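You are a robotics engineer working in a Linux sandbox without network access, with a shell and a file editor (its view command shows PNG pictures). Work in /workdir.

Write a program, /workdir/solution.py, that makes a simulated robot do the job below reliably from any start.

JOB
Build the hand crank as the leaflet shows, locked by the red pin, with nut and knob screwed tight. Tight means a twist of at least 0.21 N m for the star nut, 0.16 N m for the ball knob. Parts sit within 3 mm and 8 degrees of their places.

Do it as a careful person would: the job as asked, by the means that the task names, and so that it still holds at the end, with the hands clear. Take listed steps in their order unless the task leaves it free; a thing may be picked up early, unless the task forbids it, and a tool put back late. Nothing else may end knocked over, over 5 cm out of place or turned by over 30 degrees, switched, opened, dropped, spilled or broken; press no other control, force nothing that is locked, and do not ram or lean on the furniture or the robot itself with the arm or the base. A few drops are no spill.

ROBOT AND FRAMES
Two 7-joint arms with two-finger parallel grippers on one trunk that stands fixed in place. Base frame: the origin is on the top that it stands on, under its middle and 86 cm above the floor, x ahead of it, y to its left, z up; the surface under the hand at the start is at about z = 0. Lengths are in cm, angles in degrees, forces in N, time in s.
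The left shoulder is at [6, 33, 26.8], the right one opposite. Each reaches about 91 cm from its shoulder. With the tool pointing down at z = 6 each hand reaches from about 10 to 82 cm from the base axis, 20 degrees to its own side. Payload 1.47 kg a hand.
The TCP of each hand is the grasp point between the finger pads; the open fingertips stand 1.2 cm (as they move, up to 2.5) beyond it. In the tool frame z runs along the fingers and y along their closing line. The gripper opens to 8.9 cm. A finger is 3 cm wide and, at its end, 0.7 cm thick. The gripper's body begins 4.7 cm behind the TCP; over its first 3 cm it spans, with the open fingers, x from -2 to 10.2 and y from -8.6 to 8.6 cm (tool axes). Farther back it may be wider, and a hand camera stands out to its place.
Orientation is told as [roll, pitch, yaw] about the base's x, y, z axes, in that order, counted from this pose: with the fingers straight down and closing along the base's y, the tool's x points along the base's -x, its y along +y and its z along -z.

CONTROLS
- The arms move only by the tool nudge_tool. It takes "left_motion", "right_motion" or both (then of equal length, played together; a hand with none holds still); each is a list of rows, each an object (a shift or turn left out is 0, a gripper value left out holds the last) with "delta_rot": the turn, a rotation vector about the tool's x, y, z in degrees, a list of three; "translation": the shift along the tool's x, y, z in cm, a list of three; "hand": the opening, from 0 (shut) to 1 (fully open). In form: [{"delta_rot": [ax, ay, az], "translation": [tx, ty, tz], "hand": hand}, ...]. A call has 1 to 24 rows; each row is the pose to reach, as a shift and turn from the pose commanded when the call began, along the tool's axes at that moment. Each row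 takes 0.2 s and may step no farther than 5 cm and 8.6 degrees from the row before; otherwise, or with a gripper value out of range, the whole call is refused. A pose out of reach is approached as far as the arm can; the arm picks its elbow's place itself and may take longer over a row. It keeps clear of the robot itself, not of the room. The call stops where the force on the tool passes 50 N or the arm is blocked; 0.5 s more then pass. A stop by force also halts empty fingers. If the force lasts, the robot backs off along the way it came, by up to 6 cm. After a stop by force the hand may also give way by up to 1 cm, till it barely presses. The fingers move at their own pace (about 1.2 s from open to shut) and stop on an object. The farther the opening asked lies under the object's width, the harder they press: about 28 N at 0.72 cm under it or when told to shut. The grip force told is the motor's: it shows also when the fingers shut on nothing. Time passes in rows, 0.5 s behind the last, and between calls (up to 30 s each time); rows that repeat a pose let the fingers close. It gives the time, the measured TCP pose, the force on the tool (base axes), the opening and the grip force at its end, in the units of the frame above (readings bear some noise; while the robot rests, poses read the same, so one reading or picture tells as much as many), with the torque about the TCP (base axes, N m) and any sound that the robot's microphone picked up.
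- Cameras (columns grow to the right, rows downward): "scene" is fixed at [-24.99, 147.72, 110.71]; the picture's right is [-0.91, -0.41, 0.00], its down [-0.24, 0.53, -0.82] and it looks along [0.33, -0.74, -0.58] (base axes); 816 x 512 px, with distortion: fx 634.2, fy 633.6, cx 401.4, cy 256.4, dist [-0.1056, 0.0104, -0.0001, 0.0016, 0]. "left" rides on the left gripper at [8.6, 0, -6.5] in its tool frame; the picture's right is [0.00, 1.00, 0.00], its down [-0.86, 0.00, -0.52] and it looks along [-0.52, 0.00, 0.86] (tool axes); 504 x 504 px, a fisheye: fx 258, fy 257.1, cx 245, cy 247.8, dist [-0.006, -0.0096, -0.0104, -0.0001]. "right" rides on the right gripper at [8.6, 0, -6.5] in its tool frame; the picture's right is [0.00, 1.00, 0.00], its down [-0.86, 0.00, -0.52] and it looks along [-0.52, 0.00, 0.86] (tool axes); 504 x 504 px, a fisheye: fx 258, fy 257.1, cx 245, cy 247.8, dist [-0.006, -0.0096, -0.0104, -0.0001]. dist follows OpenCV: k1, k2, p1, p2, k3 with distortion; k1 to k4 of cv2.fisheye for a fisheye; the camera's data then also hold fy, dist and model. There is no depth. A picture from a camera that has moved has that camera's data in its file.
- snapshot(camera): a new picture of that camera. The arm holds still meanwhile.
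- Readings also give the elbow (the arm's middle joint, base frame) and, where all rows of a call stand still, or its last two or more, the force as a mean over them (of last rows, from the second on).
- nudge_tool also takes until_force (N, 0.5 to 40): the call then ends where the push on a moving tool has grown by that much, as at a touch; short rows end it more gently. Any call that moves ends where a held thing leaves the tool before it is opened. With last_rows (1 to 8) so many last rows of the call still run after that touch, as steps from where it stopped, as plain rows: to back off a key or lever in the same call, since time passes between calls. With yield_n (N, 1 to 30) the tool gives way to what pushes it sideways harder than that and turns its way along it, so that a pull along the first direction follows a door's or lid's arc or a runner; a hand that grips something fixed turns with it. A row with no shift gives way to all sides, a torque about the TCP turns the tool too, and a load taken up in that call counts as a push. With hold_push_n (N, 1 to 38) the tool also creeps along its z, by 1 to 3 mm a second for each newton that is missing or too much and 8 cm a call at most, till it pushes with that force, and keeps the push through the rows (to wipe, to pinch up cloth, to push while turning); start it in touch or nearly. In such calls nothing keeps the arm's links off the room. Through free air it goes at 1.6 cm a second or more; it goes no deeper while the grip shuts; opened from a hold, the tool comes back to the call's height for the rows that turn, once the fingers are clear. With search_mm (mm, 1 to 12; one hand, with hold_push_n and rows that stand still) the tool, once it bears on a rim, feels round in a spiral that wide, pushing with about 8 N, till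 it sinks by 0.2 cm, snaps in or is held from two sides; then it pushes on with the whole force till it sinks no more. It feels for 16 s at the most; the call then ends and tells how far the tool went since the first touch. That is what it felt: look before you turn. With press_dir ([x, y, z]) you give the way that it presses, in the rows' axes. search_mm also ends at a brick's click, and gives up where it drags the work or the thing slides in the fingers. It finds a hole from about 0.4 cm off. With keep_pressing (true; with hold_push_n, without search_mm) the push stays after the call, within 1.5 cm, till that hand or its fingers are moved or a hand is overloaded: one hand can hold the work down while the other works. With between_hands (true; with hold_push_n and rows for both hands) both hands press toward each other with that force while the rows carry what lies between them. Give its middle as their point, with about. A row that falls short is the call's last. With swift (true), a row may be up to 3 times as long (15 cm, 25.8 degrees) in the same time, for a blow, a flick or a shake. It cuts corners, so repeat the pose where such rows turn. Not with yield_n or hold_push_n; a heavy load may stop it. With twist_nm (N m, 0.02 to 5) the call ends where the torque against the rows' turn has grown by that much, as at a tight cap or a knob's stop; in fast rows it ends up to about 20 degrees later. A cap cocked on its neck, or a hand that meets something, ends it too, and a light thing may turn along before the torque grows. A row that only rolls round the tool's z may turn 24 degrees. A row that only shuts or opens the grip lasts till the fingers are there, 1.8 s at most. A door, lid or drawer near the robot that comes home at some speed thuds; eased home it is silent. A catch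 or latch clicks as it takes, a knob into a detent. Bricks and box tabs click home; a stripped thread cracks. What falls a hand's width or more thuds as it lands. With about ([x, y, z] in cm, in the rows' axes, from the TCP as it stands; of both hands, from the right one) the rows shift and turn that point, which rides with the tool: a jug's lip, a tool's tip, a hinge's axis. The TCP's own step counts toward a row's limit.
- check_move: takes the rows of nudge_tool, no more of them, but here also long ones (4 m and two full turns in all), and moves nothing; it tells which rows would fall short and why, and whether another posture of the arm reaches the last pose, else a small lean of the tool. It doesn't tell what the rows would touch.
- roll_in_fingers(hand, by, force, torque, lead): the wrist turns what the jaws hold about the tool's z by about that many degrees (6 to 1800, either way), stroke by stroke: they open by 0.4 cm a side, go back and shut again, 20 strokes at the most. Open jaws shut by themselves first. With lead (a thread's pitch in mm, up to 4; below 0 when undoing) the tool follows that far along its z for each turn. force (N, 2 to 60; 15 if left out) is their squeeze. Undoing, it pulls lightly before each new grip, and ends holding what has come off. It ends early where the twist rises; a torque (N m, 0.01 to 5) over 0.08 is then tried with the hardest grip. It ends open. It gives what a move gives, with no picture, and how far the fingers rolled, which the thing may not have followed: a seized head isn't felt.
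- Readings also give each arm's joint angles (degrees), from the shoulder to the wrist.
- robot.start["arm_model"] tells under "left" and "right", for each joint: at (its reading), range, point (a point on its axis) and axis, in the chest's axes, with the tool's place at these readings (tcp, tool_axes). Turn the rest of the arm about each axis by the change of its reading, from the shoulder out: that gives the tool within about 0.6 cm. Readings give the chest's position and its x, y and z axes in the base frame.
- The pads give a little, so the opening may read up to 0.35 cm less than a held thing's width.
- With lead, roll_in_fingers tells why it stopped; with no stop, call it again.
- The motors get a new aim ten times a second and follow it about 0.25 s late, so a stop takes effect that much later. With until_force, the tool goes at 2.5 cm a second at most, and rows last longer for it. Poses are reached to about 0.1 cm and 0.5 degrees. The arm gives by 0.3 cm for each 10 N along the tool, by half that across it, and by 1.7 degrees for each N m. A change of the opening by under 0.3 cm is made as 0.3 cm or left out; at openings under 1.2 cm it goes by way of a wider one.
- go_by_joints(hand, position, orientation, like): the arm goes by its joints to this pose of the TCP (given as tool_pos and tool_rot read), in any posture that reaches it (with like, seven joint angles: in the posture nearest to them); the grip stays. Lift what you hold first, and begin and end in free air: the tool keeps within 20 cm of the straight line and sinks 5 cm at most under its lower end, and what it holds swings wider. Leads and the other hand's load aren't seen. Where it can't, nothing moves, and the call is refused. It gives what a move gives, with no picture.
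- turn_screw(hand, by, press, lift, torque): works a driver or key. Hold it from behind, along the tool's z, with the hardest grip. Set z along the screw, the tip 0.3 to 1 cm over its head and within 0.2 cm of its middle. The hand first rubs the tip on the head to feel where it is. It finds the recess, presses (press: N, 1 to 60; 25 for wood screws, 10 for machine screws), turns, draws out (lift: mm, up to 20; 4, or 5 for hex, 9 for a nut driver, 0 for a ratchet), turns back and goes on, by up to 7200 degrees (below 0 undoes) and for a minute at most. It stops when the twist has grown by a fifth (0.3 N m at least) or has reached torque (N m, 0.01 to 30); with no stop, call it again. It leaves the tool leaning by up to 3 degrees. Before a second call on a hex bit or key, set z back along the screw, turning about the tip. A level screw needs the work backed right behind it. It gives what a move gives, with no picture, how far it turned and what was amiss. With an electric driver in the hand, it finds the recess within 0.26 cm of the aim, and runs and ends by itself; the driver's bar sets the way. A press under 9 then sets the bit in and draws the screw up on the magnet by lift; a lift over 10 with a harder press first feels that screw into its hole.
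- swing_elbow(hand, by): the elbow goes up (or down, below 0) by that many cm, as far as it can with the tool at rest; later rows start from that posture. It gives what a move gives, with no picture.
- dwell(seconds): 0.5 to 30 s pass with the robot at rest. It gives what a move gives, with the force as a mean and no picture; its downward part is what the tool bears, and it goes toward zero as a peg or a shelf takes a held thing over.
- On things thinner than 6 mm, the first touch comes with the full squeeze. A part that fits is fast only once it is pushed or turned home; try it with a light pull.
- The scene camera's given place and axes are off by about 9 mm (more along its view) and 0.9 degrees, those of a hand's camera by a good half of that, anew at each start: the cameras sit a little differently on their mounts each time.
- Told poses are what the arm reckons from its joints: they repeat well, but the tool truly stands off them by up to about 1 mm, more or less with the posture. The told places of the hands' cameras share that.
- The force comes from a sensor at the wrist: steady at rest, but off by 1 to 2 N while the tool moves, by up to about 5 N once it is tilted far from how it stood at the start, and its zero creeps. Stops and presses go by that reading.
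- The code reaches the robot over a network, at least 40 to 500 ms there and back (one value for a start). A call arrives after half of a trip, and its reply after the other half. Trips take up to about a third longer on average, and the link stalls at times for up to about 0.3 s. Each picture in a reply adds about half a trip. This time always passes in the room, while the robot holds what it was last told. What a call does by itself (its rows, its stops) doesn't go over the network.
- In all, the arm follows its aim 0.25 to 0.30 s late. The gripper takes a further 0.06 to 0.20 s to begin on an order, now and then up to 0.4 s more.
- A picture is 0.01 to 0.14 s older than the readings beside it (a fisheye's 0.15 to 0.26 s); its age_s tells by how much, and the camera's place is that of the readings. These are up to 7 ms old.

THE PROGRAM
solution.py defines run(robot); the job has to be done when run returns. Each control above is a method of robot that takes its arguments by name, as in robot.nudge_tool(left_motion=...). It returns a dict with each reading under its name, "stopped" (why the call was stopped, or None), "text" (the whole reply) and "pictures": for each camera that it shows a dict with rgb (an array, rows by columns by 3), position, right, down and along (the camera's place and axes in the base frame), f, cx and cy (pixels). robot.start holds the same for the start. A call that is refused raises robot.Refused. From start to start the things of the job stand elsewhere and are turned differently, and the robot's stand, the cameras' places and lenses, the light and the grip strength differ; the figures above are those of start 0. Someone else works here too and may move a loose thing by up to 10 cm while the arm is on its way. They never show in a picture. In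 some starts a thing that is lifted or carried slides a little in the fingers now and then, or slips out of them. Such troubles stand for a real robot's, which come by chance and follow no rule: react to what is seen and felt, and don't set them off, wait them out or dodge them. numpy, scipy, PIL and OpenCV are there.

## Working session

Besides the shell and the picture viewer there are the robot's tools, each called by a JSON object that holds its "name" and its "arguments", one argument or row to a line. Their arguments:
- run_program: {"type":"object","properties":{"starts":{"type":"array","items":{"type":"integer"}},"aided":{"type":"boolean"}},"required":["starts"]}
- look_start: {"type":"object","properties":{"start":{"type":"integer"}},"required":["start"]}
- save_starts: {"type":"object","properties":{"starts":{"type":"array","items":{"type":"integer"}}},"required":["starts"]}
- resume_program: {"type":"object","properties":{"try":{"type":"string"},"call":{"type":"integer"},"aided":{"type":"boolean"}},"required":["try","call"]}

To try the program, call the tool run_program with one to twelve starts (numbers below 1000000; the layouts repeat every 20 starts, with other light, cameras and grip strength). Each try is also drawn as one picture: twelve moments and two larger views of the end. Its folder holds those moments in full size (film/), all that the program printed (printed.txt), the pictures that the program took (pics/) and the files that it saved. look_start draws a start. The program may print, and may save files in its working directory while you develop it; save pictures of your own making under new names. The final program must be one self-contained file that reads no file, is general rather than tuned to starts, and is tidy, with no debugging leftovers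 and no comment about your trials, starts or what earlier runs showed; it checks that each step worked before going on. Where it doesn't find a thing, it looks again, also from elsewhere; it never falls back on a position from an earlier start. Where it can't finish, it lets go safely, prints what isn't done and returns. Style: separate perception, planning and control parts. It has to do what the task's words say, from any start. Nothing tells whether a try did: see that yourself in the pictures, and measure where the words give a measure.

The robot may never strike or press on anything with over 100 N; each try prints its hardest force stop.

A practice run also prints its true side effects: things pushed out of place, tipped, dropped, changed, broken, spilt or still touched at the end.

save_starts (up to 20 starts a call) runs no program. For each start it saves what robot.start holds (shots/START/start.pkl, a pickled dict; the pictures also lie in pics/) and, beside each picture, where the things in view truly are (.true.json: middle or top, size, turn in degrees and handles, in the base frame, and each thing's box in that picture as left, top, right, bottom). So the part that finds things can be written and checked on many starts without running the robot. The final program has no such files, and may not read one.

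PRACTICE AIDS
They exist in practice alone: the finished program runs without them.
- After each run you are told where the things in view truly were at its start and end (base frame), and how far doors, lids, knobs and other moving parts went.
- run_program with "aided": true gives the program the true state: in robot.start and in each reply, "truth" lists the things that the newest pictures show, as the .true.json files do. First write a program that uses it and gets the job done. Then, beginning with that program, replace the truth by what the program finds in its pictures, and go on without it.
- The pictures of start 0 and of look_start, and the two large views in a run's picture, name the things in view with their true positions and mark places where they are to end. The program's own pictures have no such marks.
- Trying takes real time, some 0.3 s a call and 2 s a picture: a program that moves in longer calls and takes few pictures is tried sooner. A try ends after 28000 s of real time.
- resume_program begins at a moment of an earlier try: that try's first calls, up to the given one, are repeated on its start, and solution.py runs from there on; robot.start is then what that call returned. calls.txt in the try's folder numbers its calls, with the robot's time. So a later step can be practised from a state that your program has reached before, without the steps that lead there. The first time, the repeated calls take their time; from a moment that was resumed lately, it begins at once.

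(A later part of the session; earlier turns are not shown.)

```bash
cd /workdir; cat dev/src/c_perception.py
```

```text
# =============================================================================
# Perception
# =============================================================================

# Each colour is a stroke in the plane of log(red / green) and log(blue / green), counted from the
# colour of the wood: its two ends, its width, and the range of its log brightness.
COLOURS = {
    "blue": ((-0.62, 0.76), (-0.33, 0.55), 0.16, (-2.0, 1.0)),
    "grey": ((-0.26, 0.29), (-0.15, 0.17), 0.08, (-0.8, 2.0)),
    "black": ((-0.22, 0.28), (-0.08, 0.05), 0.12, (-4.0, -0.45)),
    "red": ((0.35, 0.2), (0.9, 0.05), 0.16, (-2.0, 1.0)),
    "orange": ((0.28, -0.03), (0.55, -0.75), 0.1, (-2.0, 1.0)),
    "bronze": ((0.15, -0.19), (0.28, -0.42), 0.07, (-0.8, 1.0)),
    "brass": ((0.01, -0.29), (0.15, -1.1), 0.12, (-2.0, 1.5)),
}


class View:
    """A picture of the hand's fisheye camera, with the hand's pose and opening at that time."""

    def __init__(self, picture, tool, gap):
        self.rgb, self.tool, self.gap = picture["rgb"], tool, gap
        self.told = Pose(picture["position"], np.stack([picture["right"], picture["down"], picture["along"]], 1))
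        self.camera = self.told
        self.focal, self.middle = np.array([picture["f"], picture["fy"]]), np.array([picture["cx"], picture["cy"]])
        self.bulge = np.r_[picture["dist"][3::-1], 1.0]
        light = self.rgb.astype(np.float32)
        self.tone = cv2.GaussianBlur(light / np.median(light[100:300, 130:370]), (0, 0), 0.6)
        logs = np.log(cv2.GaussianBlur(light, (0, 0), 1.0) + 4)
        self.hue, self.brightness = logs[..., ::2] - logs[..., 1:2], logs.mean(-1)
        self.brightness -= np.median(self.brightness[60:280, 130:370])
        self.wood = np.median(self.hue[60:280, 130:370], (0, 1))
        self.likenesses = {}

    def likeness(self, colour):
        """How much each pixel looks like the colour, from 0 to 1."""
        if colour not in self.likenesses:
            first, last, width, (darkest, brightest) = COLOURS[colour]
            stroke, hue = np.subtract(last, first), self.hue - self.wood - first
            off = np.linalg.norm(hue - np.clip(hue @ stroke / (stroke @ stroke), 0, 1)[..., None] * stroke, axis=-1)
            lit = np.clip(np.minimum(self.brightness - darkest, brightest - self.brightness) / 0.3 + 0.5, 0, 1)
            self.likenesses[colour] = np.float32(np.clip(2 - off / width / 0.75, 0, 1) * lit)
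        return self.likenesses[colour]

    def unhidden(self):
        """1 in the pixels that show the room, 0 in those that show the hand or nothing."""
        pixels = np.stack(np.meshgrid(*(np.arange(2, size, 4) for size in self.rgb.shape[1::-1])), -1)
        seen = self.shows(self.camera.at(self.rays(pixels.reshape(-1, 2)) * 30)).reshape(pixels.shape[:2])
        return cv2.resize(cv2.erode(np.float32(seen), np.ones((3, 3))), self.rgb.shape[1::-1])

    def project(self, points):
        local = (points - self.camera.p) @ self.camera.R
        radius = np.hypot(local[..., 0], local[..., 1]) + 1e-9
        angle = np.minimum(np.arctan2(radius, local[..., 2]), 1.3)
        bent = angle * np.polyval(self.bulge, angle ** 2)
        return self.middle + self.focal * local[..., :2] * (bent / radius)[..., None]

    def rays(self, pixels):
        """Unit rays through the pixels, in the camera's own axes."""
        plane = (pixels - self.middle) / self.focal
        bent = angle = np.linalg.norm(plane, axis=-1, keepdims=True) + 1e-9
        for _ in range(6):
            angle = bent / np.polyval(self.bulge, angle ** 2)
        return np.concatenate([plane / bent * np.sin(angle), np.cos(angle)], -1)

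    def sample(self, image, pixels):
        """The image at an array of pixels."""
        rows = pixels.reshape(-1, pixels.shape[-2], 2).astype(np.float32)
        return cv2.remap(image, rows, None, cv2.INTER_LINEAR).reshape(pixels.shape[:-1] + image.shape[2:])

    def shows(self, points, things=()):
        """Which points lie in the picture, hidden neither by the hand nor by things (solid, pose)."""
        pixels = self.project(points)
        seen = ((np.linalg.norm(pixels - self.middle, axis=1) < 260) & (pixels.min(1) > 6)
                & (pixels < np.array(self.rgb.shape[1::-1]) - 7).all(1))
        tool = self.tool.inverse()
        eye, ends = tool.at(self.camera.p), tool.at(points)
        lengths = np.linalg.norm(ends - eye, axis=1)
        path = eye + unit(ends - eye)[:, None] * np.minimum(np.arange(4, 15, 0.35), lengths[:, None])[..., None]
        seen &= (np.minimum(finger_distance(path, self.gap, 1.8), palm_distance(path)) > 0).all(1)
        back = unit(self.camera.p - points)
        for solid, pose in things:
            offset = pose.at(solid.centre) - points
            near = np.flatnonzero(seen & (np.linalg.norm(np.cross(offset, back), axis=1) < solid.reach))
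            middle = (offset[near] * back[near]).sum(1, keepdims=True)
            steps = np.maximum(middle + np.arange(-solid.reach, solid.reach, 0.2), 0.05)
            path = pose.inverse().at(points[near, None] + back[near, None] * steps[..., None])
            seen[near] = (solid.stuff(path) == BORE).all(1)
        return seen


def calibrate(views, height):
    """The pose of the camera in its told frame, from surface marks seen at different turns of the hand.

    Turns about the upright tool can't tell how high the camera sits; that is left to a touch.
    """
    sift, matcher, marks, pairs = cv2.SIFT_create(contrastThreshold=0.008), cv2.BFMatcher(), [], []
    span = np.arange(-26, 26, 1 / 12)
    for view in views:
        under = (view.camera.p + view.tool.p)[:2] / 2
        ground = np.stack([*np.meshgrid(span + under[0], span + under[1]), np.full((len(span),) * 2, height)], -1)
        plan = cv2.cvtColor(view.sample(view.rgb, view.project(ground)), cv2.COLOR_RGB2GRAY)
        keys, traits = sift.detectAndCompute(plan, None)
        spots = np.c_[np.array([key.pt for key in keys]) / 12 + span[0] + under, np.full(len(keys), height)]
        clear = view.shows(spots)
        marks.append((spots[clear], traits[clear], view.rays(view.project(spots[clear]))))
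    for (i, a), (j, b) in itertools.combinations(enumerate(marks), 2):
        for best, second in matcher.knnMatch(a[1], b[1], k=2):
            if (best.distance < 0.7 * second.distance
                    and np.linalg.norm(a[0][best.queryIdx] - b[0][best.trainIdx]) < 4):
                pairs.append([i, j, *a[2][best.queryIdx], *b[2][best.trainIdx]])
    if len(pairs) < 60:
        raise Trouble("too few marks were seen to calibrate the hand camera")
    pairs = np.array(pairs)
    first, second = pairs[:, :2].T.astype(int)

    pixels_per_cm = views[0].focal[0] / np.mean([view.told.p[2] - height for view in views])

    level = (views[0].told.R.T @ views[0].tool.R)[:, :2]

    def misses(x):
        cameras = [view.told @ Pose(level @ x[:2], turn(x[2:])) for view in views]
        places, axes = np.array([c.p for c in cameras]), np.array([c.R for c in cameras])
        a = np.einsum("nij,nj->ni", axes[first], pairs[:, 2:5])
        b = np.einsum("nij,nj->ni", axes[second], pairs[:, 5:8])
        apart = ((places[second] - places[first]) * unit(np.cross(a, b))).sum(1)
        return np.r_[apart * pixels_per_cm, x / 0.5]

    x = least_squares(misses, np.zeros(5), loss="cauchy", f_scale=0.7).x
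    return Pose(level @ x[:2], turn(x[2:]))


class Outline:
    """A part's visible edges in some views, matched to the edges in the pictures."""

    CLEAR_EDGE = 0.09       # change of tone per pixel that counts as a full edge

    def __init__(self, part, pose, views, others=(), axes=np.eye(3)):
        solid, self.pivot, self.axes, self.samples = part.solid, UP * part.grip, axes, []
        for view in views:
            rows = solid.contours(pose.inverse().at(view.camera.p))
            rows = rows[np.unique(view.project(pose.at(rows[:, 0])) // 1.6 @ [1, 1000], return_index=True)[1]]
            rows = rows[view.shows(pose.at(rows[:, 0] + 0.14 * rows[:, 2]), [(solid, pose), *others])]
            if len(rows) >= 12:
                self.samples.append((view, rows[:, 0], rows[:, 1]))

    def displaced(self, pose, change):
        """The pose shifted along the axes, and turned about them at the part's grip."""
        return pose.turned(self.axes @ change[3:], pose.at(self.pivot)).shifted(self.axes @ change[:3])

    def profiles(self, pose, reach):
        """Edge strength across each sample in half pixels, and how the sample moves with the pose."""
        offsets = np.arange(-reach - 0.5, reach + 0.6, 0.5)
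        strengths, motions = [], []
        for view, points, tangents in self.samples:
            pixels = view.project(pose.at(points))
            along = unit(view.project(pose.at(points + 0.02 * tangents)) - pixels)
            across = along[:, ::-1] * [1, -1]
            lines = pixels[:, None] + across[:, None] * offsets[:, None]
            tone = sum(view.sample(view.tone, lines + along[:, None] * side) for side in (-1, 0, 1)) / 3
            slope = (tone[:, 2:] - tone[:, :-2]) / (tone.mean((1, 2), keepdims=True) + 0.25)
            grey = slope.mean(-1, keepdims=True)
            strengths.append(np.sqrt(grey[..., 0] ** 2 + 2 * ((slope - grey) ** 2).sum(-1)))
            motions.append(np.stack([((view.project(self.displaced(pose, step).at(points)) - pixels) * across).sum(1)
                                     for step in np.eye(6) * 0.01], 1) / 0.01)
        return offsets[1:-1], np.vstack(strengths), np.vstack(motions)

    def slide(self, pose, spread):
        """The best of many poses within the spread."""
        offsets, strength, motion = self.profiles(pose, 14)
        gain = cv2.GaussianBlur(np.minimum(strength / self.CLEAR_EDGE, 1), (9, 1), 1.8)
        gain -= gain.mean(1, keepdims=True)
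        pick = slice(None, None, len(gain) // 400 + 1)
        gain, motion = gain[pick], motion[pick]
        random, best = np.random.default_rng(0), np.zeros(6)
        for scale in (1.0, 0.4):
            trials = best + random.normal(size=(1200, 6)) * spread * scale * random.random((1200, 1)) ** 0.3
            trials[0] = best
            columns = np.clip(np.round((trials @ motion.T - offsets[0]) * 2).astype(int), 0, len(offsets) - 1)
            merit = gain[np.arange(len(gain)), columns].mean(1)
            best = trials[np.argmax(merit - 0.008 * ((trials / (spread + 1e-9)) ** 2).sum(1))]
        return self.displaced(pose, best)

    def snap(self, pose, start, spread, width):
        """One least-squares step towards the edges within about width pixels, held to start by the spread."""
        offsets, strength, motion = self.profiles(pose, 4)
        inner = strength[:, 1:-1]
        peaks = (inner >= strength[:, :-2]) & (inner > strength[:, 2:])
        merit = peaks * np.sqrt(inner / self.CLEAR_EDGE) * np.exp(-0.5 * (offsets[1:-1] / width) ** 2)
        rows, column = np.arange(len(merit)), merit.argmax(1)
        left, top, right = (strength[rows, column + step] for step in range(3))
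        misses = offsets[column + 1] + np.clip(0.25 * (right - left) / (2 * top - left - right + 1e-9), -0.25, 0.25)
        weights = np.minimum(top / self.CLEAR_EDGE, 1) ** 2 * (merit[rows, column] > 0)
        drift = np.ravel([pose.at(self.pivot) - start.at(self.pivot), turn_vector(pose.R @ start.R.T)] @ self.axes)
        stiffness, change = 1 / (spread + 1e-4) ** 2, np.zeros(6)
        for _ in range(4):
            weighted = motion.T * weights / (1 + ((misses - motion @ change) / (0.5 * width)) ** 2) * 0.5
            change = np.linalg.solve(weighted @ motion + np.diag(stiffness), weighted @ misses - stiffness * drift)
        return self.displaced(pose, change)

    def matches(self, pose):
        """How well each sample lies on an edge, from 0 to 1: one that stands out, and at its crest."""
        offsets, strength, _ = self.profiles(pose, 4)
        on, crest = (strength[:, np.abs(offsets) <= reach].max(1) for reach in (0.5, 2.0))
        height = (on - np.percentile(strength, 30, axis=1)) / self.CLEAR_EDGE
        return np.clip(height / 0.6, 0, 1) * np.clip(2.5 * on / (crest + 1e-9) - 1.25, 0, 1)


def fit(part, start, views, spread, others=(), axes=np.eye(3)):
    """The pose near start whose edges match the pictures best, and that match.

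    The spread tells how far the part may shift along and turn about the three axes.
    """
    spread = np.array(spread, float)
    outline = Outline(part, start, views, others, axes)
    if not outline.samples:
        return start, 0.0
    pose = outline.slide(start, spread)
    outline = Outline(part, pose, views, others, axes)
    if not outline.samples:
        return start, 0.0
    for width in (2.5, 2.0, 1.5, 1.2, 1.0):
        pose = outline.snap(pose, start, spread, width)
    return pose, float(outline.matches(pose).mean())


def colour_match(part, poses, views, stuffs=(MAIN,)):
    """For each pose, the share of the part that has the right colour in the pictures."""
    shares = []
    for stuff in stuffs:
        colour = {MAIN: part.colour, METAL: "grey", DARK: "black"}[stuff]
        points = np.array([pose.at(part.solid.cores[stuff]) for pose in poses])
        right = seen = 0.0
        for view in views:
            pixels = view.project(points)
            unhidden = view.sample(view.unhidden, pixels)
            right, seen = right + (view.sample(view.likeness(colour), pixels) * unhidden).sum(1), seen + unhidden.sum(1)
        shares.append(right / (seen + 5))
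    return np.average(shares, 0, [part.solid.bulk[stuff] for stuff in stuffs])


def colour_spots(part, views, low, high, count=4):
    """The places in a box at which several views show a patch of the part's colour and size."""
    grid = np.stack(np.meshgrid(*(np.arange(a, b, 0.5) for a, b in zip(low, high)), indexing="ij"), -1)
    votes = voters = 0.0
    for view in views:
        pixels, ranges = view.project(grid), np.linalg.norm(grid - view.camera.p, axis=-1)
        likeness, sizes = view.likeness(part.colour) * view.unhidden, view.focal[0] * part.patch / ranges
        weight, patch = view.sample(view.unhidden, pixels) * np.minimum(30 / ranges, 1) ** 2, 0.0
        for size in 4 * 1.5 ** np.arange(7):
            share = np.maximum(1 - np.abs(np.log(sizes / size)) / math.log(1.5), 0)
            if share.any():
                inner, outer = (cv2.GaussianBlur(likeness, (0, 0), size * scale) for scale in (0.6, 1.4))
                patch = patch + share * view.sample(inner - outer, pixels)
        votes, voters = votes + weight * patch, voters + weight
    score, spots = votes / (voters + 1.0), []
    while len(spots) < count and score.max() > 0.04:
        spots.append(grid.reshape(-1, 3)[score.argmax()])
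        score[np.linalg.norm((grid - spots[-1]) * [1, 1, 0.4], axis=-1) < 2.0] = 0
    return spots


def colour_climb(part, pose, views):
    """The pose nearby, at the same tilt, at which the part's colours match best."""
    random, centre = np.random.default_rng(0), part.solid.centre
    for scale in (1.0, 0.6, 0.3):
        steps = random.normal(size=(80, 4)) * [0.5, 0.5, 0.2, 5.0] * scale
        trials = [pose] + [pose.turned(UP * step[3], pose.at(centre)).shifted(step[:3]) for step in steps]
        pose = trials[np.argmax(colour_match(part, trials, views, list(part.solid.cores)))]
    return pose


def attitudes(part, rest):
    """The turns at which the part may lie with this (roll, pitch)."""
    roll, pitch = rest
    if roll == 0 and pitch % 180 == 0:
        return [turn(UP * yaw) @ turn(EY * pitch) for yaw in np.arange(0, part.period or 1, 10)]
    spins = np.arange(0, part.period, 15) if 0 < part.period < 360 else [0]
    return [turn(UP * yaw) @ turn(EY * pitch) @ turn(EX * roll) @ turn(UP * spin)
            for yaw in np.arange(0, 360, 15) for spin in spins]


def leeway(part, shift, lift, lean, spin):
    """A spread for a fit; an upright round part has no spin to tell."""
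    return [shift, shift, lift, lean, lean, spin if part.period or lean > 6 else 0.0]


@dataclass
class Finding:
    """A pose in which a part may lie."""
    pose: Pose = None
    sure: float = 0.0
    edges: int = 0          # how many samples of its edges the pictures show

    @property
    def upright(self):
        return self.pose is not None and self.pose.tilt < 0.1

    def rank(self):
        """For a choice between places. An upright pose has fewer ways to fit, so it gets a little in advance."""
        return self.sure + 0.04 * self.upright

    def evidence(self):
        """For a choice between attitudes at one place, where the one that explains more edges wins."""
        return (self.rank() - 0.4) * self.edges


class Scene:
    """What is known of the work: the poses of the mount and the parts, kept up from pictures."""

    def __init__(self, views):
        self.mounting = calibrate(views, BOARD_THICKNESS)
        self.wood = np.median([view.wood for view in views], 0)
        self.poses, self.stands, self.fitted = {}, [], []
        self.correct(views)
        level = BOARD_THICKNESS + BAR_TOP
        mount = self._find(MOUNT, views, colour_spots(MOUNT, views, [10, -20, level - 1.5], [55, 70, level + 1.6]))
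        if mount.sure < MOUNT.sure:
            raise Trouble("the mount was not seen")
        self.poses[MOUNT] = mount.pose

    @property
    def mount(self):
        return self.poses[MOUNT]

    @property
    def board(self):
        return self.mount.p[2]

    def correct(self, views):
        """Gives the views the camera's true pose, and the colour that wood has in it."""
        for view in views:
            view.camera, view.wood = view.told @ self.mounting, self.wood

    def set_board(self, height, views):
        """Takes the felt height of the board; what the pictures got wrong is the camera's height."""
        self.mounting = self.mounting.shifted(views[0].told.R.T @ UP * (height - self.board))
        self.correct(views)
        self.poses[MOUNT] = self.mount.at_height(height)
        self.track_mount(views)
        self.stands.append((MOUNT.stand, self.mount))

    def things(self, *without):
        """All that stands about, as (solid, pose)."""
        return [(part.solid, pose) for part, pose in self.poses.items() if part not in without] + self.stands

    def on_seat(self, part, pose):
        """Whether the part, so posed, is on its way down to its seat."""
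        offset = seat_pose(part, self.poses).inverse().at(pose.p)
        return np.hypot(*offset[:2]) < 0.6 and -0.6 < offset[2] < part.entry - 0.2 and pose.tilt < 25

    def at_home(self, part, felt=False):
        """Whether the part was last seen sitting in its place; a touch that felt it there tells its height best."""
        seat, pose = seat_pose(part, self.poses), self.poses[part]
        offset = seat.inverse().at(pose.p)
        centred = part is not STEEL or np.hypot(*offset[:2]) < 0.13    # no other part has play on its seat
        return centred and offset[2] < (0.5 if felt else 0.25) and angle_between(pose.axis, seat.axis) < 7

    def track_mount(self, views, *load):
        """Follows the mount, which has some play in its frame, and with it all that is on it."""
        for shift in (0.15, 0.6):
            pose, match = fit(MOUNT, self.mount, views, leeway(MOUNT, shift, 0, 0, 4 * shift),
                              [*self.things(MOUNT), *load])
            if match > 0.65:
                change = pose @ self.mount.inverse()
                self.poses.update({MOUNT: pose} | {part: change @ self.poses[part] for part in self.fitted})
                return True
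        return False

    def track_arm(self, views, *load):
        """Follows the crank arm as it turns on the spindle, and droops over the edge of the sprocket's hub."""
        others, last = [*self.things(ARM), *load], self.poses[ARM]
        droop = math.asin(-last.R[2, 0])
        end_shows = not (KNOB in self.poses and self.on_seat(KNOB, self.poses[KNOB]))
        hub = Pose(self.mount.at(UP * (ARM.seat + SPROCKET_HUB * abs(droop))),
                   turn(UP * last.yaw) @ turn(EY * math.degrees(droop)))
        for turns in ([0], np.arange(-180, 180, 8)):
            poses = [hub.turned(UP * yaw) for yaw in turns]
            start = poses[np.argmax(colour_match(ARM, poses, views))]
            pose, match = fit(ARM, start, views, [0.04, 0.04, 0, 0, 1.0 * end_shows, 4.0], others, start.R)
            if match > 0.65:
                self.poses[ARM] = pose
                return True
        return False

    def confirm(self, part, views, shift=0.3):
        """Fits a part anew where it was last seen. False if it is no longer there."""
        last = self.poses[part]
        free = last.tilt > 0.1 and not self.on_seat(part, last)
        pose, edges = fit(part, last, views, leeway(part, shift, 0.03 * free, 3.0 * free, 4.0), self.things(part))
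        if self._judge(part, pose, edges, views) < min(part.sure, 0.6):
            return False
        self.poses[part] = pose
        return True

    def inspect(self, part, views):
        """Looks for a part on its seat or on the way down to it. False if it is not there."""
        seat, others = seat_pose(part, self.poses), self.things(part)
        spins = np.arange(0, part.period, 20) if part is NUT else [0]
        fits = [fit(part, seat @ Pose.upright(UP * height, spin), views, leeway(part, 0.1, 0.3, 3.0, 8.0), others)
                for height in np.arange(0, part.entry, 0.6) for spin in spins]
        pose, edges = max(fits, key=lambda found: found[1])
        pose, edges = fit(part, pose, views, leeway(part, 0.1, 0.2, 3.0, 3.0), others)
        if self._judge(part, pose, edges, views) < part.sure:
            return False
        if part is not ARM and angle_between(pose.axis, seat.axis) < 6:
            pose = Pose(pose.p, align(pose.axis, seat.axis) @ pose.R)
        if part in (BRONZE, STEEL) and pose.p[2] < seat.p[2] + 0.45:
            pose = pose.at_height(seat.p[2])    # a washer's two rims look alike, so its height is told no finer
        self.poses[part] = pose
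        return True

    def locate(self, part, views, dropped=False):
        """Looks for a loose part on and round the board. False if it is not seen."""
        self.poses.pop(part, None)
        corners = self.mount.at([[x, y, 0] for x, _ in BOARD_CORNERS for _, y in BOARD_CORNERS])
        low, high = corners.min(0) - [8, 12, 0], corners.max(0) + [2, 12, 0]
        spot = part.spots[0][1]
        places = colour_spots(part, views, low + UP * (spot - 0.5), high + UP * (spot + part.raised + 0.6))
        best = self._find(part, views, places)
        if dropped or best.sure < part.sure + 0.15:
            places = colour_spots(part, views, low - UP * BOARD_THICKNESS, high + UP * (spot + 8)) + places
            best = self._find(part, views, places, part.fallen)
        if best.sure < part.sure + 0.15 and part is STEEL:      # its colour doesn't stand out on the mount's plate
            places = self.mount.at([[x, y, 1.0] for x in np.arange(-3, 14, 1.2) for y in (-3.0, 3.0)])
            best = max(best, self._find(part, views, places), key=Finding.rank)
        if best.sure < part.sure:
            return False
        self.stands += self._new_stand(part, best.pose)
        self.poses[part] = best.pose
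        return True

    def in_hand(self, part, hold, view, slid=False):
        """The part's pose in the tool's frame as one picture shows it, and how well that matches."""
        spread, others = [0.3, 0.08, 0.3, 1.0, 5.0, 3.0 if part.period else 0.0], self.things(part)
        changes = [(0, 0, 0)] + [(0.6, 0, 0), (-0.6, 0, 0), (0, 0.6, 0), (0, 0, 14), (0, 0, -14)] * slid
        fits = [fit(part, view.tool @ hold.turned(EY * swing, hold.at(UP * part.grip)).shifted([x, 0, z]),
                    [view], spread, others, view.tool.R) for x, z, swing in changes]
        pose, match = max(fits, key=lambda found: found[1] + 0.06 * (found is fits[0]))
        return view.tool.inverse() @ pose, match

    def _new_stand(self, part, pose):
        """The part's stand as a list of (solid, pose), if that is not known yet and the part is posed as on it."""
        unknown = part.stand and not any(solid is part.stand for solid, _ in self.stands)
        if unknown and pose.tilt < 0.1 and abs(pose.p[2] - self.board - part.raised) < 0.35:
            return [(part.stand, Pose(pose.at_height(self.board + part.raised).p, self.mount.R))]
        return []

    def _judge(self, part, pose, edges, views):
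        """How sure it is that the part lies so: by its edges, its colour, and the room that is there for it."""
        taken = inside(pose.at(part.solid.cores[MAIN]), self.things(part)).mean()
        return edges * min(colour_match(part, [pose], views)[0] / 0.28, 1) * np.clip(1.6 - 2 * taken, 0, 1)

    def _rested(self, part, pose, others):
        """The pose let down or raised onto what lies under it, or None if it hangs in the air."""
        points = pose.at(part.solid.skin)
        gap = clearance(points, self.mount)
        drops = np.arange(-0.4, 0.5, 0.04)
        sunk = inside(points - UP * drops[:, None, None], others).sum(1)
        touching = drops[sunk > sunk[0] + 2]
        if touching.size and pose.tilt < 0.1:
            gap = min(gap, touching[0] - 0.02)
        if gap < 0.4:
            return pose.shifted(-UP * gap)
        return pose if touching.size else None

    def _refine(self, part, pose, views):
        """The Finding nearby in which the part rests as the pictures show it."""
        others, fallen = self.things(part), pose.tilt > 0.1
        pose, _ = fit(part, pose, views, leeway(part, 0.4, 0.4, 10.0 * fallen, 8.0), others)
        if part is not MOUNT:
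            others += self._new_stand(part, pose)
        pose, edges = fit(part, pose, views, leeway(part, 0.2, 0.2, 8.0 * fallen, 4.0), others)
        rested = pose if part is MOUNT else self._rested(part, pose, others)
        if rested is None:
            edges *= 0.7
        elif rested is not pose:
            pose, edges = fit(part, rested, views, leeway(part, 0.1, 0.0, 1.5 * fallen, 2.0), others)
        count = sum(len(points) for _, points, _ in Outline(part, pose, views, others).samples)
        return Finding(pose, self._judge(part, pose, edges, views), count)

    def _find_at(self, part, views, place, fallen):
        """The best Finding with a patch of the part's colour at this place, upright or fallen."""
        found = []
        for rest in [(0, 0), *fallen]:
            poses = [Pose(place - axes @ [x, 0, z], axes) for axes in attitudes(part, rest) for x, z in part.spots]
            ranking = np.argsort(-colour_match(part, poses, views, list(part.solid.cores)))
            for pose in [poses[index] for index in ranking[:6 if any(rest) else 3]]:
                found.append(self._refine(part, colour_climb(part, pose, views) if part is ARM else pose, views))
        best = max(found, key=Finding.evidence)
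        turns = (0, 30, 60) if part is SPROCKET else (0,)       # its teeth fit at each of these
        return max(best, *(self._refine(part, best.pose @ Pose.upright([0, 0, 0], spin), views) for spin in turns),
                   key=Finding.evidence)

    def _find(self, part, views, places, fallen=()):
        """The best Finding at any of the places."""
        found, tried = [Finding()], []
        for place in places:
            near = sorted((view for view in views if view.shows(place[None])[0]),
                          key=lambda view: np.linalg.norm(view.camera.p - place))[:4]
            if len(near) > 1 and all(np.linalg.norm(place - other) > 0.8 for other in tried):
                found.append(self._find_at(part, near, place, fallen))
                tried.append(place)
                if found[-1].sure > 0.8:
                    tried.extend(found[-1].pose.at(part.solid.skin))
        return max(found, key=Finding.rank)
```

```bash
cd /workdir; cat dev/src/f_builder.py
```

```text
@dataclass
class Load:
    """A part in the fingers."""
    part: Part
    origin: Pose        # where it was picked up
    hold: Pose          # its pose in the tool's frame
    seen: Pose          # that pose as one picture alone shows it; a change in this tells of a slide


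class Builder:
    """Fits the parts one after another, and checks each before it goes on."""

    ATTEMPTS = 14
    STRAIGHT = 2.5      # a part is pressed or screwed only in fingers that lean less than this from its axis

    def __init__(self, robot):
        self.robot, self.hand = robot, Hand(robot, "left")
        self.fitter = Fitter(self.hand)
        self.scene = self.planner = self.load = None
        self.dropped = set()

    # Looking

    def look(self):
        view = View(self.hand.picture(), self.hand.pose, self.hand.gap)
        if self.scene:
            self.scene.correct([view])
        return view

    def look_from(self, poses):
        self.rise()
        self.hand.open(FULL_GAP)
        views = []
        for pose in poses:
            self.hand.move(pose)
            views.append(self.look())
        return views

    def survey(self):
        """Clears the view, calibrates the camera, and finds the mount and the parts."""
        Hand(self.robot, "right").move(PARKED)
        self.hand.move(lookouts(LOOKOUTS[0])[0].at_height(28))
        views = self.look_from(lookouts(LOOKOUTS[0]))
        try:
            self.scene = Scene(views)
        except Trouble:
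            views += self.look_from(lookouts(LOOKOUTS[1]))
            self.scene = Scene(views)
        self.planner = Planner(self.scene, self.hand.shoulder, self.hand.reaches)
        self.scene.set_board(self.feel_board(), views)
        for part in LEAFLET_ORDER:
            self.scene.locate(part, views)

    def feel_board(self):
        """The board's height, from a touch on the mount's bar."""
        hand, mount = self.hand, self.scene.mount
        hand.open(1.0)
        spot = Pose(mount.at([9.8, 0, BAR_TOP + finger_length(1.0)]), tool_axes(mount.yaw))
        self.travel(spot.shifted(UP * 1.4))
        if not hand.feel(spot.shifted(-UP * 1.4), 0.06, 2.0):
            raise Trouble("the mount was not felt where it was seen")
        return hand.pose.p[2] - finger_length(hand.gap) - BAR_TOP

    def inspect(self, part):
        """Looks at a part's seat. True if the part is on it, or on the way down to it."""
        scene = self.scene
        views = self.look_from(seat_lookouts(seat_pose(part, scene.poses), scene.mount))
        if not scene.track_mount(views):
            raise Trouble("the mount is not where it was")
        if ARM in scene.fitted and not scene.track_arm(views):
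            raise Trouble("the crank arm is not seen on the spindle")
        return scene.inspect(part, views)

    def search(self, part):
        """Looks for a part at its seat, then all round; other parts that have moved are found anew too."""
        scene = self.scene
        if part in self.dropped and self.inspect(part):
            return
        for group in LOOKOUTS:
            views = self.look_from(lookouts(group))
            scene.track_mount(views)
            for other in LEAFLET_ORDER[LEAFLET_ORDER.index(part) + 1:]:
                if other not in scene.fitted and not (other in scene.poses and scene.confirm(other, views)):
                    scene.locate(other, views)
            if scene.locate(part, views, part in self.dropped):
                return
        raise Trouble("it is nowhere to be seen")

    # Moving parts about

    def way_to(self, goal):
        load = [self.load.hold.at(self.load.part.solid.skin)] if self.load else []
        return overpass(self.hand.aim, goal, self.scene.board, self.hand.shoulder, load)

    def rise(self):
        """Draws the hand up out of the work, and stands it upright if it leans far."""
        if self.scene:
            for pose in self.way_to(self.hand.aim)[:2]:
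                self.hand.move(pose, 1.5)

    def travel(self, goal):
        """Goes up, over the work, and carefully down to the goal."""
        hand = self.hand
        way = self.way_to(goal)
        for pose in way:
            hand.move(pose, 1.5 if pose is way[0] else 2.5)
        if way[-1].p[2] > goal.p[2] + 0.01 and hand.feel(goal, 1.0, 6.0):
            raise Trouble("something is in the hand's way")
        hand.settle(goal)

    def pick(self, part, plan):
        """Grips a part as planned, after a last look at it from close by."""
        hand, scene, gap = self.hand, self.scene, part.width + OPEN_BY
        scene.poses[part], grasp = plan.origin, plan.origin @ plan.hold.inverse()
        lift = plan.origin.at(part.solid.skin)[:, 2].max() + 1.0 - grasp.at(finger_corners(gap))[:, 2].min()
        self.planner.failed.append(grasp)
        hand.open(gap)
        self.travel(grasp.shifted(UP * lift))
        if not scene.on_seat(part, plan.origin) and not scene.confirm(part, [self.look()]):
            raise Trouble("it is no longer where it was")
        grasp = scene.poses[part] @ plan.hold.inverse()
        hand.settle(grasp.shifted(UP * lift))
        self.reach_down(grasp, part.width)
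        hand.shut()
        if abs(hand.gap - part.width) > 0.4:
            hand.open(gap)
            raise Trouble("the fingers missed it")
        view = self.look()
        scene.poses[part] = view.tool @ squared(part, view.tool.inverse() @ scene.poses[part], hand.gap)
        scene.confirm(part, [view], 0.2)
        origin = scene.poses.pop(part)
        hold = squared(part, view.tool.inverse() @ origin, hand.gap)
        self.load = Load(part, origin, hold, scene.in_hand(part, hold, view)[0])
        self.dropped.add(part)

    def reach_down(self, grasp, width):
        """Lowers the open fingers round a part; where they are to close along the board, they feel for it."""
        hand = self.hand
        low = clearance(grasp.at(finger_corners(width)), self.scene.mount) < 0.15
        if hand.feel(grasp.shifted(-UP * 0.5 * low), 0.25, 4.0):
            if hand.pose.p[2] > grasp.p[2] + 0.3:
                raise Trouble("the fingers met something beside it")
            growth = (finger_length(width) - finger_length(hand.gap)) * -grasp.axis[2]
            grasp = grasp.at_height(hand.pose.p[2] + growth)
        hand.settle(grasp)

    def check_hold(self, view):
        """Follows a slide of the part in the fingers."""
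        load = self.load
        if abs(self.hand.gap - load.part.width) > 0.6:
            raise Slipped("it is no longer in the fingers")
        seen, match = self.scene.in_hand(load.part, load.seen, view, slid=True)
        if match < 0.5:
            raise Trouble("it is not seen in the fingers as it should be")
        if np.linalg.norm(seen.p - load.seen.p) > 0.13 or angle_between(seen.axis, load.seen.axis) > 3.5:
            load.hold, load.seen = squared(load.part, seen @ load.seen.inverse() @ load.hold, self.hand.gap), seen

    def release(self):
        part, hold, self.load = self.load.part, self.load.hold, None
        self.scene.poses[part] = self.hand.pose @ hold
        self.planner.failed.clear()
        self.hand.open(part.width + 1.2)
        self.rise()

    def put_down(self, tool):
        self.travel(tool.shifted(UP * (2.0 + SHANK * (self.load.part is PIN))))
        self.hand.feel(tool.shifted(-UP * 0.8), 0.2)
        self.release()

    def free_hand(self):
        """Leaves a held part on its way down to its seat, or else where it came from, and draws back."""
        hand, load = self.hand, self.load
        if load and self.scene.on_seat(load.part, hand.pose @ load.hold):
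            self.release()
        elif load:
            try:
                self.put_down(load.origin @ load.hold.inverse())
            except Slipped:
                self.load = None
            except Trouble:
                hand.feel(hand.aim.at_height(self.scene.board), 0.5)
                self.release()
        self.rise()

    # Fitting

    def aim(self, spin):
        """Brings the held part over its seat, as a picture shows both; gives the part's goal."""
        scene, load = self.scene, self.load

        def over(height):
            raised = Pose(UP * (load.part.entry + height))
            return seat_pose(load.part, scene.poses) @ spin @ raised @ load.hold.inverse()

        self.travel(over(1.6))
        view = self.look()
        self.check_hold(view)
        held = (load.part.solid, view.tool @ load.hold)
        scene.track_mount([view], held)
        if load.part in (PIN, KNOB):
            scene.track_arm([view], held)
        self.hand.settle(over(1.6))
        self.hand.settle(over(0.5))
        return seat_pose(load.part, scene.poses) @ spin

    def height_over(self, goal):
        return ((self.hand.pose @ self.load.hold).p - goal.p) @ goal.axis

    def lower(self, goal):
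        """Feels the held part down towards its goal, and round any rim on the way. True once it is on."""
        hand, part, hold = self.hand, self.load.part, self.load.hold
        for searches in range(4):
            hand.feel(hand.aim.shifted(-goal.axis * (max(self.height_over(goal) - part.thread, 0) + 0.5)), 0.12)
            height = self.height_over(goal)
            fingers_bear = part is STEEL and hold_lean(hold) > 8 and height < 1.0
            if height < max(part.thread + part.slack, part.rim - 0.15) or fingers_bear or searches == 3:
                break
            self.fitter.find_hole(hold, goal)
        return self.height_over(goal) < part.entry - 0.25

    def press(self, goal, zero):
        """Presses the held part home; the sprocket with the fingertips on its shoulder."""
        hand, load = self.hand, self.load
        if load.part is SPROCKET:
            hand.open(SPROCKET.width + 0.5)
            hand.settle(Pose(hand.pose.p, (goal @ load.hold.inverse()).R))
            zero = hand.force
            hand.feel(hand.aim.shifted(-UP * (self.height_over(goal) + 0.8)), 0.08, 2.0)
            hand.shut()
            load.hold = Pose([0, 0, finger_length(SPROCKET.width) + SPROCKET_SHOULDER], load.hold.R)
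        tool = goal @ load.hold.inverse()
        self.fitter.press_home(tool.R, 3.0, zero, tool.p[2])

    def screw(self):
        """Screws the held part down. True if it then holds its torque."""
        part = self.load.part
        self.fitter.screw_down(part, self.hand.pose)
        return self.fitter.tighten(part) > 0.9 * part.twist

    def attempt(self, part):
        """One go at a part from where it is. True if it then sits in its place, and tight if it is screwed."""
        hand, scene = self.hand, self.scene
        if part not in scene.poses:
            self.search(part)
        begun = scene.on_seat(part, scene.poses[part])
        if begun and scene.at_home(part) and not part.twist:
            return True
        awkward = part in (BRONZE, STEEL) or scene.poses[part].tilt > 8
        if awkward and not begun and len(self.planner.failed) > 1 and self.drag_out(part):
            return False
        plan = self.planner.to_seat(part, hand.aim)
        if not plan:
            self.rearrange(part)
            return False
        spin = seat_pose(part, scene.poses).inverse() @ plan.goal
        self.pick(part, plan)
        goal = plan.goal
        if begun and not (part.pressed or part.twist):
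            hand.settle(goal.shifted(UP * (self.height_over(goal) + 0.4)) @ self.load.hold.inverse())
        for tries in range(3):
            if tries or not begun:
                goal = self.aim(spin)
            zero = hand.force
            if self.lower(goal):
                break
        else:
            raise Trouble("it does not go on")
        straight, tight = hold_lean(self.load.hold) < self.STRAIGHT, not part.twist
        if straight and part.pressed and part.slack < self.height_over(goal) < part.rim:
            self.press(goal, zero)
        if straight and part.twist:
            tight = self.screw()
        felt = not part.twist and abs(self.height_over(goal)) < 0.22
        self.release()
        if not self.inspect(part):
            raise Trouble("it is not seen on its seat")
        return tight and scene.at_home(part, felt)

    def rearrange(self, part):
        """Sets a part down, or else drags it, so that it is easier to take to its seat."""
        plan = self.planner.to_better_rest(part, self.hand.aim)
        if plan:
            self.pick(part, plan)
            self.put_down(plan.goal @ plan.hold.inverse())
            del self.scene.poses[part]
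        elif not self.drag_out(part):
            raise Trouble("it can't be gripped where it lies")

    def drag_out(self, part):
        """Drags a part into the open with the shut fingers. False if there is no way to."""
        plan = self.planner.drag(part, self.hand.aim)
        if plan:
            tool, shift = plan
            self.planner.failed.clear()
            self.dropped.add(part)
            self.hand.shut()
            self.travel(tool.shifted(UP * 1.5))
            self.hand.feel(tool.shifted(-UP * 0.5), 0.15, 2.0)
            self.fitter.drag(shift)
            del self.scene.poses[part]
        return bool(plan)

    def install(self, part):
        """Tries a part until it sits; after any trouble it first frees the hand and looks for the part anew."""
        troubled = False
        for _ in range(self.ATTEMPTS):
            try:
                if troubled:
                    self.free_hand()
                    self.scene.poses.pop(part, None)
                    troubled = False
                if self.attempt(part):
                    return
            except Trouble as trouble:
                print(f"{part.name}: {trouble}")
                troubled = True
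                if isinstance(trouble, Slipped):
                    self.load = None
        raise Trouble(f"the {part.name} could not be fitted")

    def align_arm(self):
        """Centres the crank arm over the red hole by closing the fingers on its bar. True if it had to."""
        hand, scene = self.hand, self.scene
        for tries in range(16):
            off = wrap(scene.poses[ARM].yaw - scene.mount.yaw)
            if abs(off) < (0.8 if tries < 2 else 1.6):
                return tries > 0
            step = np.clip(off, -12, 12)
            bar = scene.poses[ARM].turned(UP * -step)
            hand.open(4.0 + 0.36 * abs(step))
            self.travel(Pose(bar.at([9.3, 0, 0.2 + finger_length(1.9)]), tool_axes(bar.yaw)))
            hand.open(1.8)
            hand.open(4.0)
            self.inspect(ARM)
        raise Trouble("the crank arm could not be turned over the red hole")

    def build(self):
        self.survey()
        for part in LEAFLET_ORDER:
            turned = part in (STEEL, PIN) and self.align_arm()
            self.install(part)
            self.scene.fitted.append(part)
            if part is PIN and turned:
                self.install(NUT)
        if not (self.inspect(PIN) and self.scene.at_home(PIN)):
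            self.install(PIN)

    def finish(self):
        """Lets go, takes the hand away, and tells what is left undone."""
        try:
            if self.scene:
                self.free_hand()
                self.look_from(lookouts(LOOKOUTS[0])[1:2])
        except (Trouble, self.robot.Refused) as trouble:
            print(f"The hand could not be taken away: {trouble}")
        undone = [part.name for part in LEAFLET_ORDER if not (self.scene and part in self.scene.fitted)]
        print("Not fitted: " + ", ".join(undone) if undone else "The crank is built, locked and screwed tight.")


def run(robot):
    builder = Builder(robot)
    try:
        builder.build()
    except (Trouble, robot.Refused) as trouble:
        print(f"Stopped: {trouble}")
    finally:
        builder.finish()
```

```bash
cd /workdir; cat dev/src/d_planning.py
```

```text
# =============================================================================
# Planning
# =============================================================================

WORK_YAW = -90.0        # the middle of the left wrist's range, with the camera beside the work
CLEAR_LEVEL = 11.3      # over the board: what hangs no lower than this passes over all the work
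OPEN_BY = 1.6           # the fingers come down this much wider than the part
LEANS = (0, -7, 7, -10, 10, -14, 14, -22, 22, -30, 30, -40, 40, -50, 50, -60, 60)

# Hand poses (x, y, z, yaw) from which the camera sees the board, and others for a second look.
LOOKOUTS = (
    ((32, 46, 26, -90), (32, 30, 26, -90), (32, 14, 26, -90), (32, -2, 26, -90),
     (30, 10, 22, -150), (32, 22, 24, -210), (32, 34, 22, -270), (28, 34, 22, -180)),
    ((30, 58, 24, -130), (39, 44, 22, -90), (39, 26, 22, -90), (39, 8, 22, -90),
     (34, -14, 24, -90), (24, 2, 21, -120), (25, 18, 21, -120), (27, 40, 21, -120)),
)
PARKED = Pose([34, -27, 31], tool_axes(60))


def lookouts(group):
    return [Pose(place, tool_axes(yaw)) for *place, yaw in group]


def seat_lookouts(seat, mount):
    """Two hand poses from which the camera sees a seat, from steeply above and at a slant."""
    over = Pose(seat.p, tool_axes(mount.yaw)).at_height(mount.p[2] + 16.2)
    return [over.shifted(mount.R[:, 0] * ahead) for ahead in (4.0, -6.0)]


def wrist_turn(tool, shoulder):
    """The tool's yaw as counted from the arm's own heading; the last joint follows this."""
    return tool_yaw(tool.R) - bearing(tool.at(WRIST) - shoulder)


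def route(start, wrist, goals, shoulder, step, swing):
    """Poses from start through the goals, turning the way for which the last joint, now at wrist, has room."""
    poses = []
    for goal in goals:
        yaw = wrap(tool_yaw(goal.R) - tool_yaw(start.R))
        wrist += yaw - wrap(bearing(goal.at(WRIST) - shoulder) - bearing(start.at(WRIST) - shoulder))
        yaw, wrist = yaw + wrap(wrist) - wrist, wrap(wrist)
        lean = turn_vector(start.R.T @ turn(UP * -yaw) @ goal.R)
        count = math.ceil(max(np.linalg.norm(goal.p - start.p) / step, (abs(yaw) + np.linalg.norm(lean)) / swing, 1))
        poses += [Pose(start.p + (goal.p - start.p) * s, turn(UP * yaw * s) @ start.R @ turn(lean * s))
                  for s in np.arange(1, count + 1) / count]
        start = goal
    return poses


def overpass(start, goal, board, shoulder, load=()):
    """Poses from over start to over goal on which the hand, with the load's points, clears the work.

    A hand that leans far is stood upright for the way, so that its wrist keeps clear of the shoulder.
    """
    def upright(pose):
        out = flat(pose.p - shoulder)
        place = pose.p + unit(out) * max(21.0 - np.linalg.norm(out), 0)
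        return [Pose(place, tool_axes(tool_yaw(pose.R)))] * (angle_between(pose.axis, -UP) > 16)

    poses = [start, *upright(start), *upright(goal), goal]
    points = np.vstack([finger_corners(0.0), BODY_CORNERS, *load])
    level = board + CLEAR_LEVEL - min((points @ pose.R[2]).min() for pose in poses)
    return [pose.at_height(max(level, pose.p[2])) for pose in poses]


def hold_lean(hold):
    """The angle between the fingers and the axis of the part that they hold."""
    return 180.0 - hold.tilt


def squared(part, hold, gap):
    """The hold as fingers closed to this gap leave it: square to their pads, by its flats or by its corners."""
    axes = align(hold.axis, hold.axis * [1, 0, 1]) @ hold.R
    if 0 < part.period < 360:
        corners = part.period / 2 * (gap > part.width + 0.12)
        axes = axes @ turn(UP * wrap(bearing(axes[1]) - 90.0 - corners, part.period))
    return Pose(hold.at(UP * part.grip) - axes[:, 2] * part.grip, axes)


def grip_axes(part, pose):
    """The tool's axes with which a part that lies so can be gripped; a fallen nut is taken by two of its lobes."""
    if pose.tilt > 8 and part.period in (0, 360):
        azimuths = bearing(pose.R.T @ np.cross(UP, pose.axis)) + np.arange(0, 360, 15)
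    else:
        first = 0 if part is NUT and pose.tilt > 8 else 90
        azimuths = first + np.arange(0, 360, part.period if 0 < part.period < 360 else 15)
    for azimuth in azimuths:
        closing = pose.R @ turn(UP * azimuth) @ EX
        if abs(closing[2]) < 0.5:
            down = unit(closing * closing[2] - UP)
            along = unit(closing * (closing @ pose.axis) - pose.axis)
            leaning = [turn(closing * lean) @ down for lean in LEANS]
            for approach in leaning + [along] * (0.1 < angle_between(along, down) < 60):
                yield np.stack([np.cross(closing, approach), closing, approach], 1)


def holds(part, pose, mount):
    """The ways to grip a part that lies so: its pose in the tool's frame, and how much speaks against that."""
    length = finger_length(part.width)
    tips = np.vstack([finger_corners(part.width), finger_corners(part.width + OPEN_BY)])
    for axes in grip_axes(part, pose):
        lean = angle_between(axes[:, 2], -pose.axis)
        depth = max(part.depth - 1.2 * math.sin(math.radians(lean)), min(0.6 * part.depth, 0.45))
        for aside in (0, -0.55, 0.55, -1.05, 1.05):
            tool = Pose(pose.at(UP * part.grip) + axes @ [aside, 0, depth - length], axes)
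            sunk = max(0.05 - clearance(tool.at(tips), mount), 0)
            hold = tool.shifted(UP * sunk).inverse() @ pose
            x, y, z = hold.at(UP * part.grip)
            if (abs(x) < 1.25 and abs(y) < 0.3 and z < length - 0.03
                    and finger_distance(hold.at(part.solid.skin), part.width).min() > -0.2):
                yield hold, 0.6 * lean + 6 * abs(x) + 10 * (1 - (length - z) / part.depth)


def spins(part, pose):
    """The pose in all the turns about its axis that are as good."""
    first, step = {SPROCKET: (0, 90), ARM: (0, 360), BUSHING: (15, 30)}.get(part, (0, 15))
    return [pose @ Pose.upright([0, 0, 0], spin) for spin in np.arange(first, 360, step)]


def both_ends(part, pose):
    """The poses by which a part may be told: a lying bushing is the same from either end."""
    if part is BUSHING and pose.tilt > 60:
        return [pose, pose.turned(pose.R[:, 0] * 180, pose.at(part.solid.centre))]
    return [pose]


@dataclass
class Transfer:
    origin: Pose        # where the part lies
    hold: Pose          # its pose in the tool's frame
    goal: Pose          # where it is to go


class Planner:
    """Chooses grips and places that keep the hand clear of the scene and within the arm's reach."""

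    def __init__(self, scene, shoulder, reaches):
        self.scene, self.shoulder, self.reaches = scene, shoulder, reaches
        self.failed = []        # poses of the hand in which a grip on the present part went wrong

    def _points(self, *without):
        return np.vstack([pose.at(solid.skin) for solid, pose in self.scene.things(*without)])

    def _has_room(self, locate, gap):
        """Whether the hand keeps off the board, the leaflet and the shoulder; locate places its points."""
        corners, mount = locate(BODY_CORNERS), self.scene.mount
        apart = np.linalg.norm((locate(WRIST[None]) - self.shoulder)[..., 0, :2], axis=-1)
        return ((apart > 17.0) & (room_behind(corners, mount) > 0) & (clearance(corners, mount) > 0.6)
                & (clearance(locate(finger_corners(gap)), mount) > -0.4))

    def _clear(self, tool, gap, points, finger_room):
        """Whether the hand can come straight down to this pose, past the points."""
        local = tool.inverse().at(np.vstack([points - UP * lift for lift in (0, 1.5, 4)]))
        return (finger_distance(local, gap).min() > finger_room
                and palm_distance(local).min() > 0.3 and camera_distance(local).min() > 0.6)

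    def _effort(self, axes, yaw, per_degree):
        """How much speaks against the tool's axes: their turn from this yaw, and their lean."""
        turns = wrap(np.degrees(np.arctan2(axes[..., 1, 1], axes[..., 0, 1])) - 90.0 - yaw)
        leans = np.degrees(np.arccos(np.clip(-axes[..., 2, 2], -1, 1)))
        return np.where(leans < 65, np.abs(turns) * per_degree + 0.2 * leans, np.inf)

    def _ease(self, part, spots):
        """How well the part could be gripped on each spot: by the room there, the arm's reach and the board's edge."""
        room = np.linalg.norm((spots[:, None] - self._points(part)[::5])[..., :2], axis=-1).min(1)
        reach = np.linalg.norm((spots - self.shoulder)[:, :2], axis=-1)
        edge = np.abs(box_distance(self.scene.mount.inverse().at(spots)[:, :2], *BOARD_CORNERS))
        return np.minimum(room, 9) + np.minimum(reach, 26) + 2 * np.minimum(edge, 5)

    def _way_in(self, start, tool):
        return [*overpass(start, tool, self.scene.board, self.shoulder), tool]

    def _failures_like(self, grasp):
        return sum(np.linalg.norm(grasp.p - other.p) < 1.0 and np.linalg.norm(turn_vector(grasp.R.T @ other.R)) < 20
                   for other in self.failed)

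    def _options(self, part, goals):
        """The choices of (origin, hold, grasp, goal) that leave the hand room, the least effort first."""
        mount, places, axes = self.scene.mount, np.array([[g.p] for g in goals]), np.array([g.R for g in goals])
        grips, efforts = [], []
        for origin in both_ends(part, self.scene.poses[part]):
            for hold, effort in holds(part, origin, mount):
                tool = hold.inverse()
                grasp = origin @ tool
                if self._has_room(grasp.at, part.width + OPEN_BY):
                    free = self._has_room(lambda points: places + tool.at(points) @ axes.swapaxes(1, 2),
                                          part.width + 0.6)
                    effort += self._effort(grasp.R, WORK_YAW, 0.03) + 30 * self._failures_like(grasp)
                    efforts.append(np.where(free, effort + self._effort(axes @ tool.R, mount.yaw, 0.1), np.inf))
                    grips.append((origin, hold, grasp))
        for index in np.argsort(efforts, None, kind="stable")[:np.isfinite(efforts).sum()]:
            yield *grips[index // len(goals)], goals[index % len(goals)]

    def transfer(self, part, start, goals):
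        """The cheapest way to take a part from where it lies to one of the goals, or None."""
        scene, gap, verdicts = self.scene, part.width + OPEN_BY, {}
        around, lying = self._points(part), scene.poses[part]
        room = -0.25 if scene.on_seat(part, lying) else 0.1

        @functools.cache
        def is_clear(grasp):
            return self._clear(grasp, gap, around, room) and self._clear(grasp, gap, lying.at(part.solid.skin), -0.05)

        def in_reach(*poses):
            key = tuple(np.round(poses[-1].R.ravel() * 20)) + tuple(np.round(poses[-1].p / 3))
            if key not in verdicts:
                verdicts[key] = self.reaches(poses)
            return verdicts[key]

        for origin, hold, grasp, goal in self._options(part, goals) if goals else ():
            if is_clear(grasp) and self._clear(release := goal @ hold.inverse(), part.width + 0.6, around, -0.25):
                way_in = self._way_in(start, grasp)
                onward = overpass(grasp, release, scene.board, self.shoulder, [hold.at(part.solid.skin)])
                if in_reach(*way_in) and in_reach(*way_in, *onward, release):
                    return Transfer(origin, hold, goal)
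        return None

    def to_seat(self, part, start):
        """A transfer to the part's seat; one that is on its way down there already keeps its turn."""
        seat, pose = seat_pose(part, self.scene.poses), self.scene.poses[part]
        if self.scene.on_seat(part, pose):
            return self.transfer(part, start, [seat @ Pose.upright([0, 0, 0], (seat.inverse() @ pose).yaw)])
        return self.transfer(part, start, spins(part, seat))

    def to_better_rest(self, part, start):
        """A transfer that leaves the part on a free spot, as upright as can be."""
        pose = self.scene.poses[part]
        lies = [(0, 0)] * (part is not PIN) + [*part.fallen]
        rests = sorted((Pose(R=turn(EY * pitch) @ turn(EX * roll)) for roll, pitch in lies), key=lambda rest: rest.tilt)
        turns = np.arange(0, 360, part.period / 2) if 0 < part.period < 360 else [0]
        choices = [[rest.R @ turn(UP * spin) for spin in turns] for rest in rests if rest.tilt < pose.tilt - 25]
        for attitudes, spot in itertools.product(choices + [[pose.R]], self._free_spots(part)):
            plan = self.transfer(part, start, self._laid_out(part, attitudes, spot))
            if plan:
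                return plan
        return None

    def _free_spots(self, part):
        """The three spots on the board on which the part could be gripped best."""
        (left, near), (right, far) = np.array(BOARD_CORNERS) + [[7, 6], [-7, -8]]
        spots = self.scene.mount.at([[x, y, 0] for x in np.arange(left, right) for y in np.arange(near, far)])
        ease, best = self._ease(part, spots), []
        for _ in range(3):
            best.append(spots[np.argmax(ease)])
            ease[np.linalg.norm(spots - best[-1], axis=1) < 6] = -np.inf
        return best

    def _laid_out(self, part, attitudes, spot):
        """The part in these attitudes on the spot, at each heading with room; its top faces where the hand can lean."""
        points, poses = self._points(part)[::5], []
        for axes, yaw in itertools.product(attitudes, np.arange(0, 360, 15)):
            pose = Pose(R=turn(UP * yaw) @ axes)
            if 30 < pose.tilt < 150 and abs(wrap(bearing(pose.axis) - WORK_YAW)) > 35:
                continue
            pose = pose.shifted(spot - [*pose.at(part.solid.centre)[:2], pose.at(part.solid.skin)[:, 2].min()])
            if np.linalg.norm((pose.at(part.solid.skin)[::5, None] - points)[..., :2], axis=-1).min() > 0.8:
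                poses.append(pose)
        return poses

    def drag(self, part, start):
        """A pose of the shut hand on top of a loose part, and a shift that drags it into the open; or None."""
        scene, around = self.scene, self._points(part)
        skin, centre = (scene.poses[part].at(points) for points in (part.solid.skin, part.solid.centre))
        top = np.r_[centre[:2], skin[np.linalg.norm((skin - centre)[:, :2], axis=1) < 1.2, 2].max()]
        shifts = np.array([turn(UP * heading) @ EX * 6.0 for heading in range(0, 360, 15)])
        paths = skin + UP * 0.1 + shifts[:, None, None] * np.linspace(0.15, 1, 8)[:, None, None]
        snags = (inside(paths, scene.things(part)) | (paths[..., 2] < floor_under(paths, scene.mount) - 1)).sum((1, 2))
        merits = np.where(snags < 12, self._ease(part, centre + shifts) - 0.3 * snags, -np.inf)
        turns = [tool_axes(yaw) @ turn(EY * lean) for yaw in range(-270, 90, 15) for lean in range(-30, 31, 10)]
        turns.sort(key=lambda axes: self._effort(axes, WORK_YAW, 0.03))
        for index in np.argsort(-merits)[:min(np.isfinite(merits).sum(), 5)]:
            for axes in turns:
                corner = [np.clip(5.0 * axes[2, 0], -1.3, 1.3), 0, -finger_length(0.0)]     # the lower one touches
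                way = [Pose(top + axes @ corner + shifts[index] * share, axes) for share in (0, 0.5, 1)]
                if (all(self._has_room(pose.at, 0.0) and self._clear(pose, 0.0, around, 0.05) for pose in way)
                        and self.reaches(self._way_in(start, way[0]) + way[1:])):
                    return way[0], shifts[index]
        return None
```

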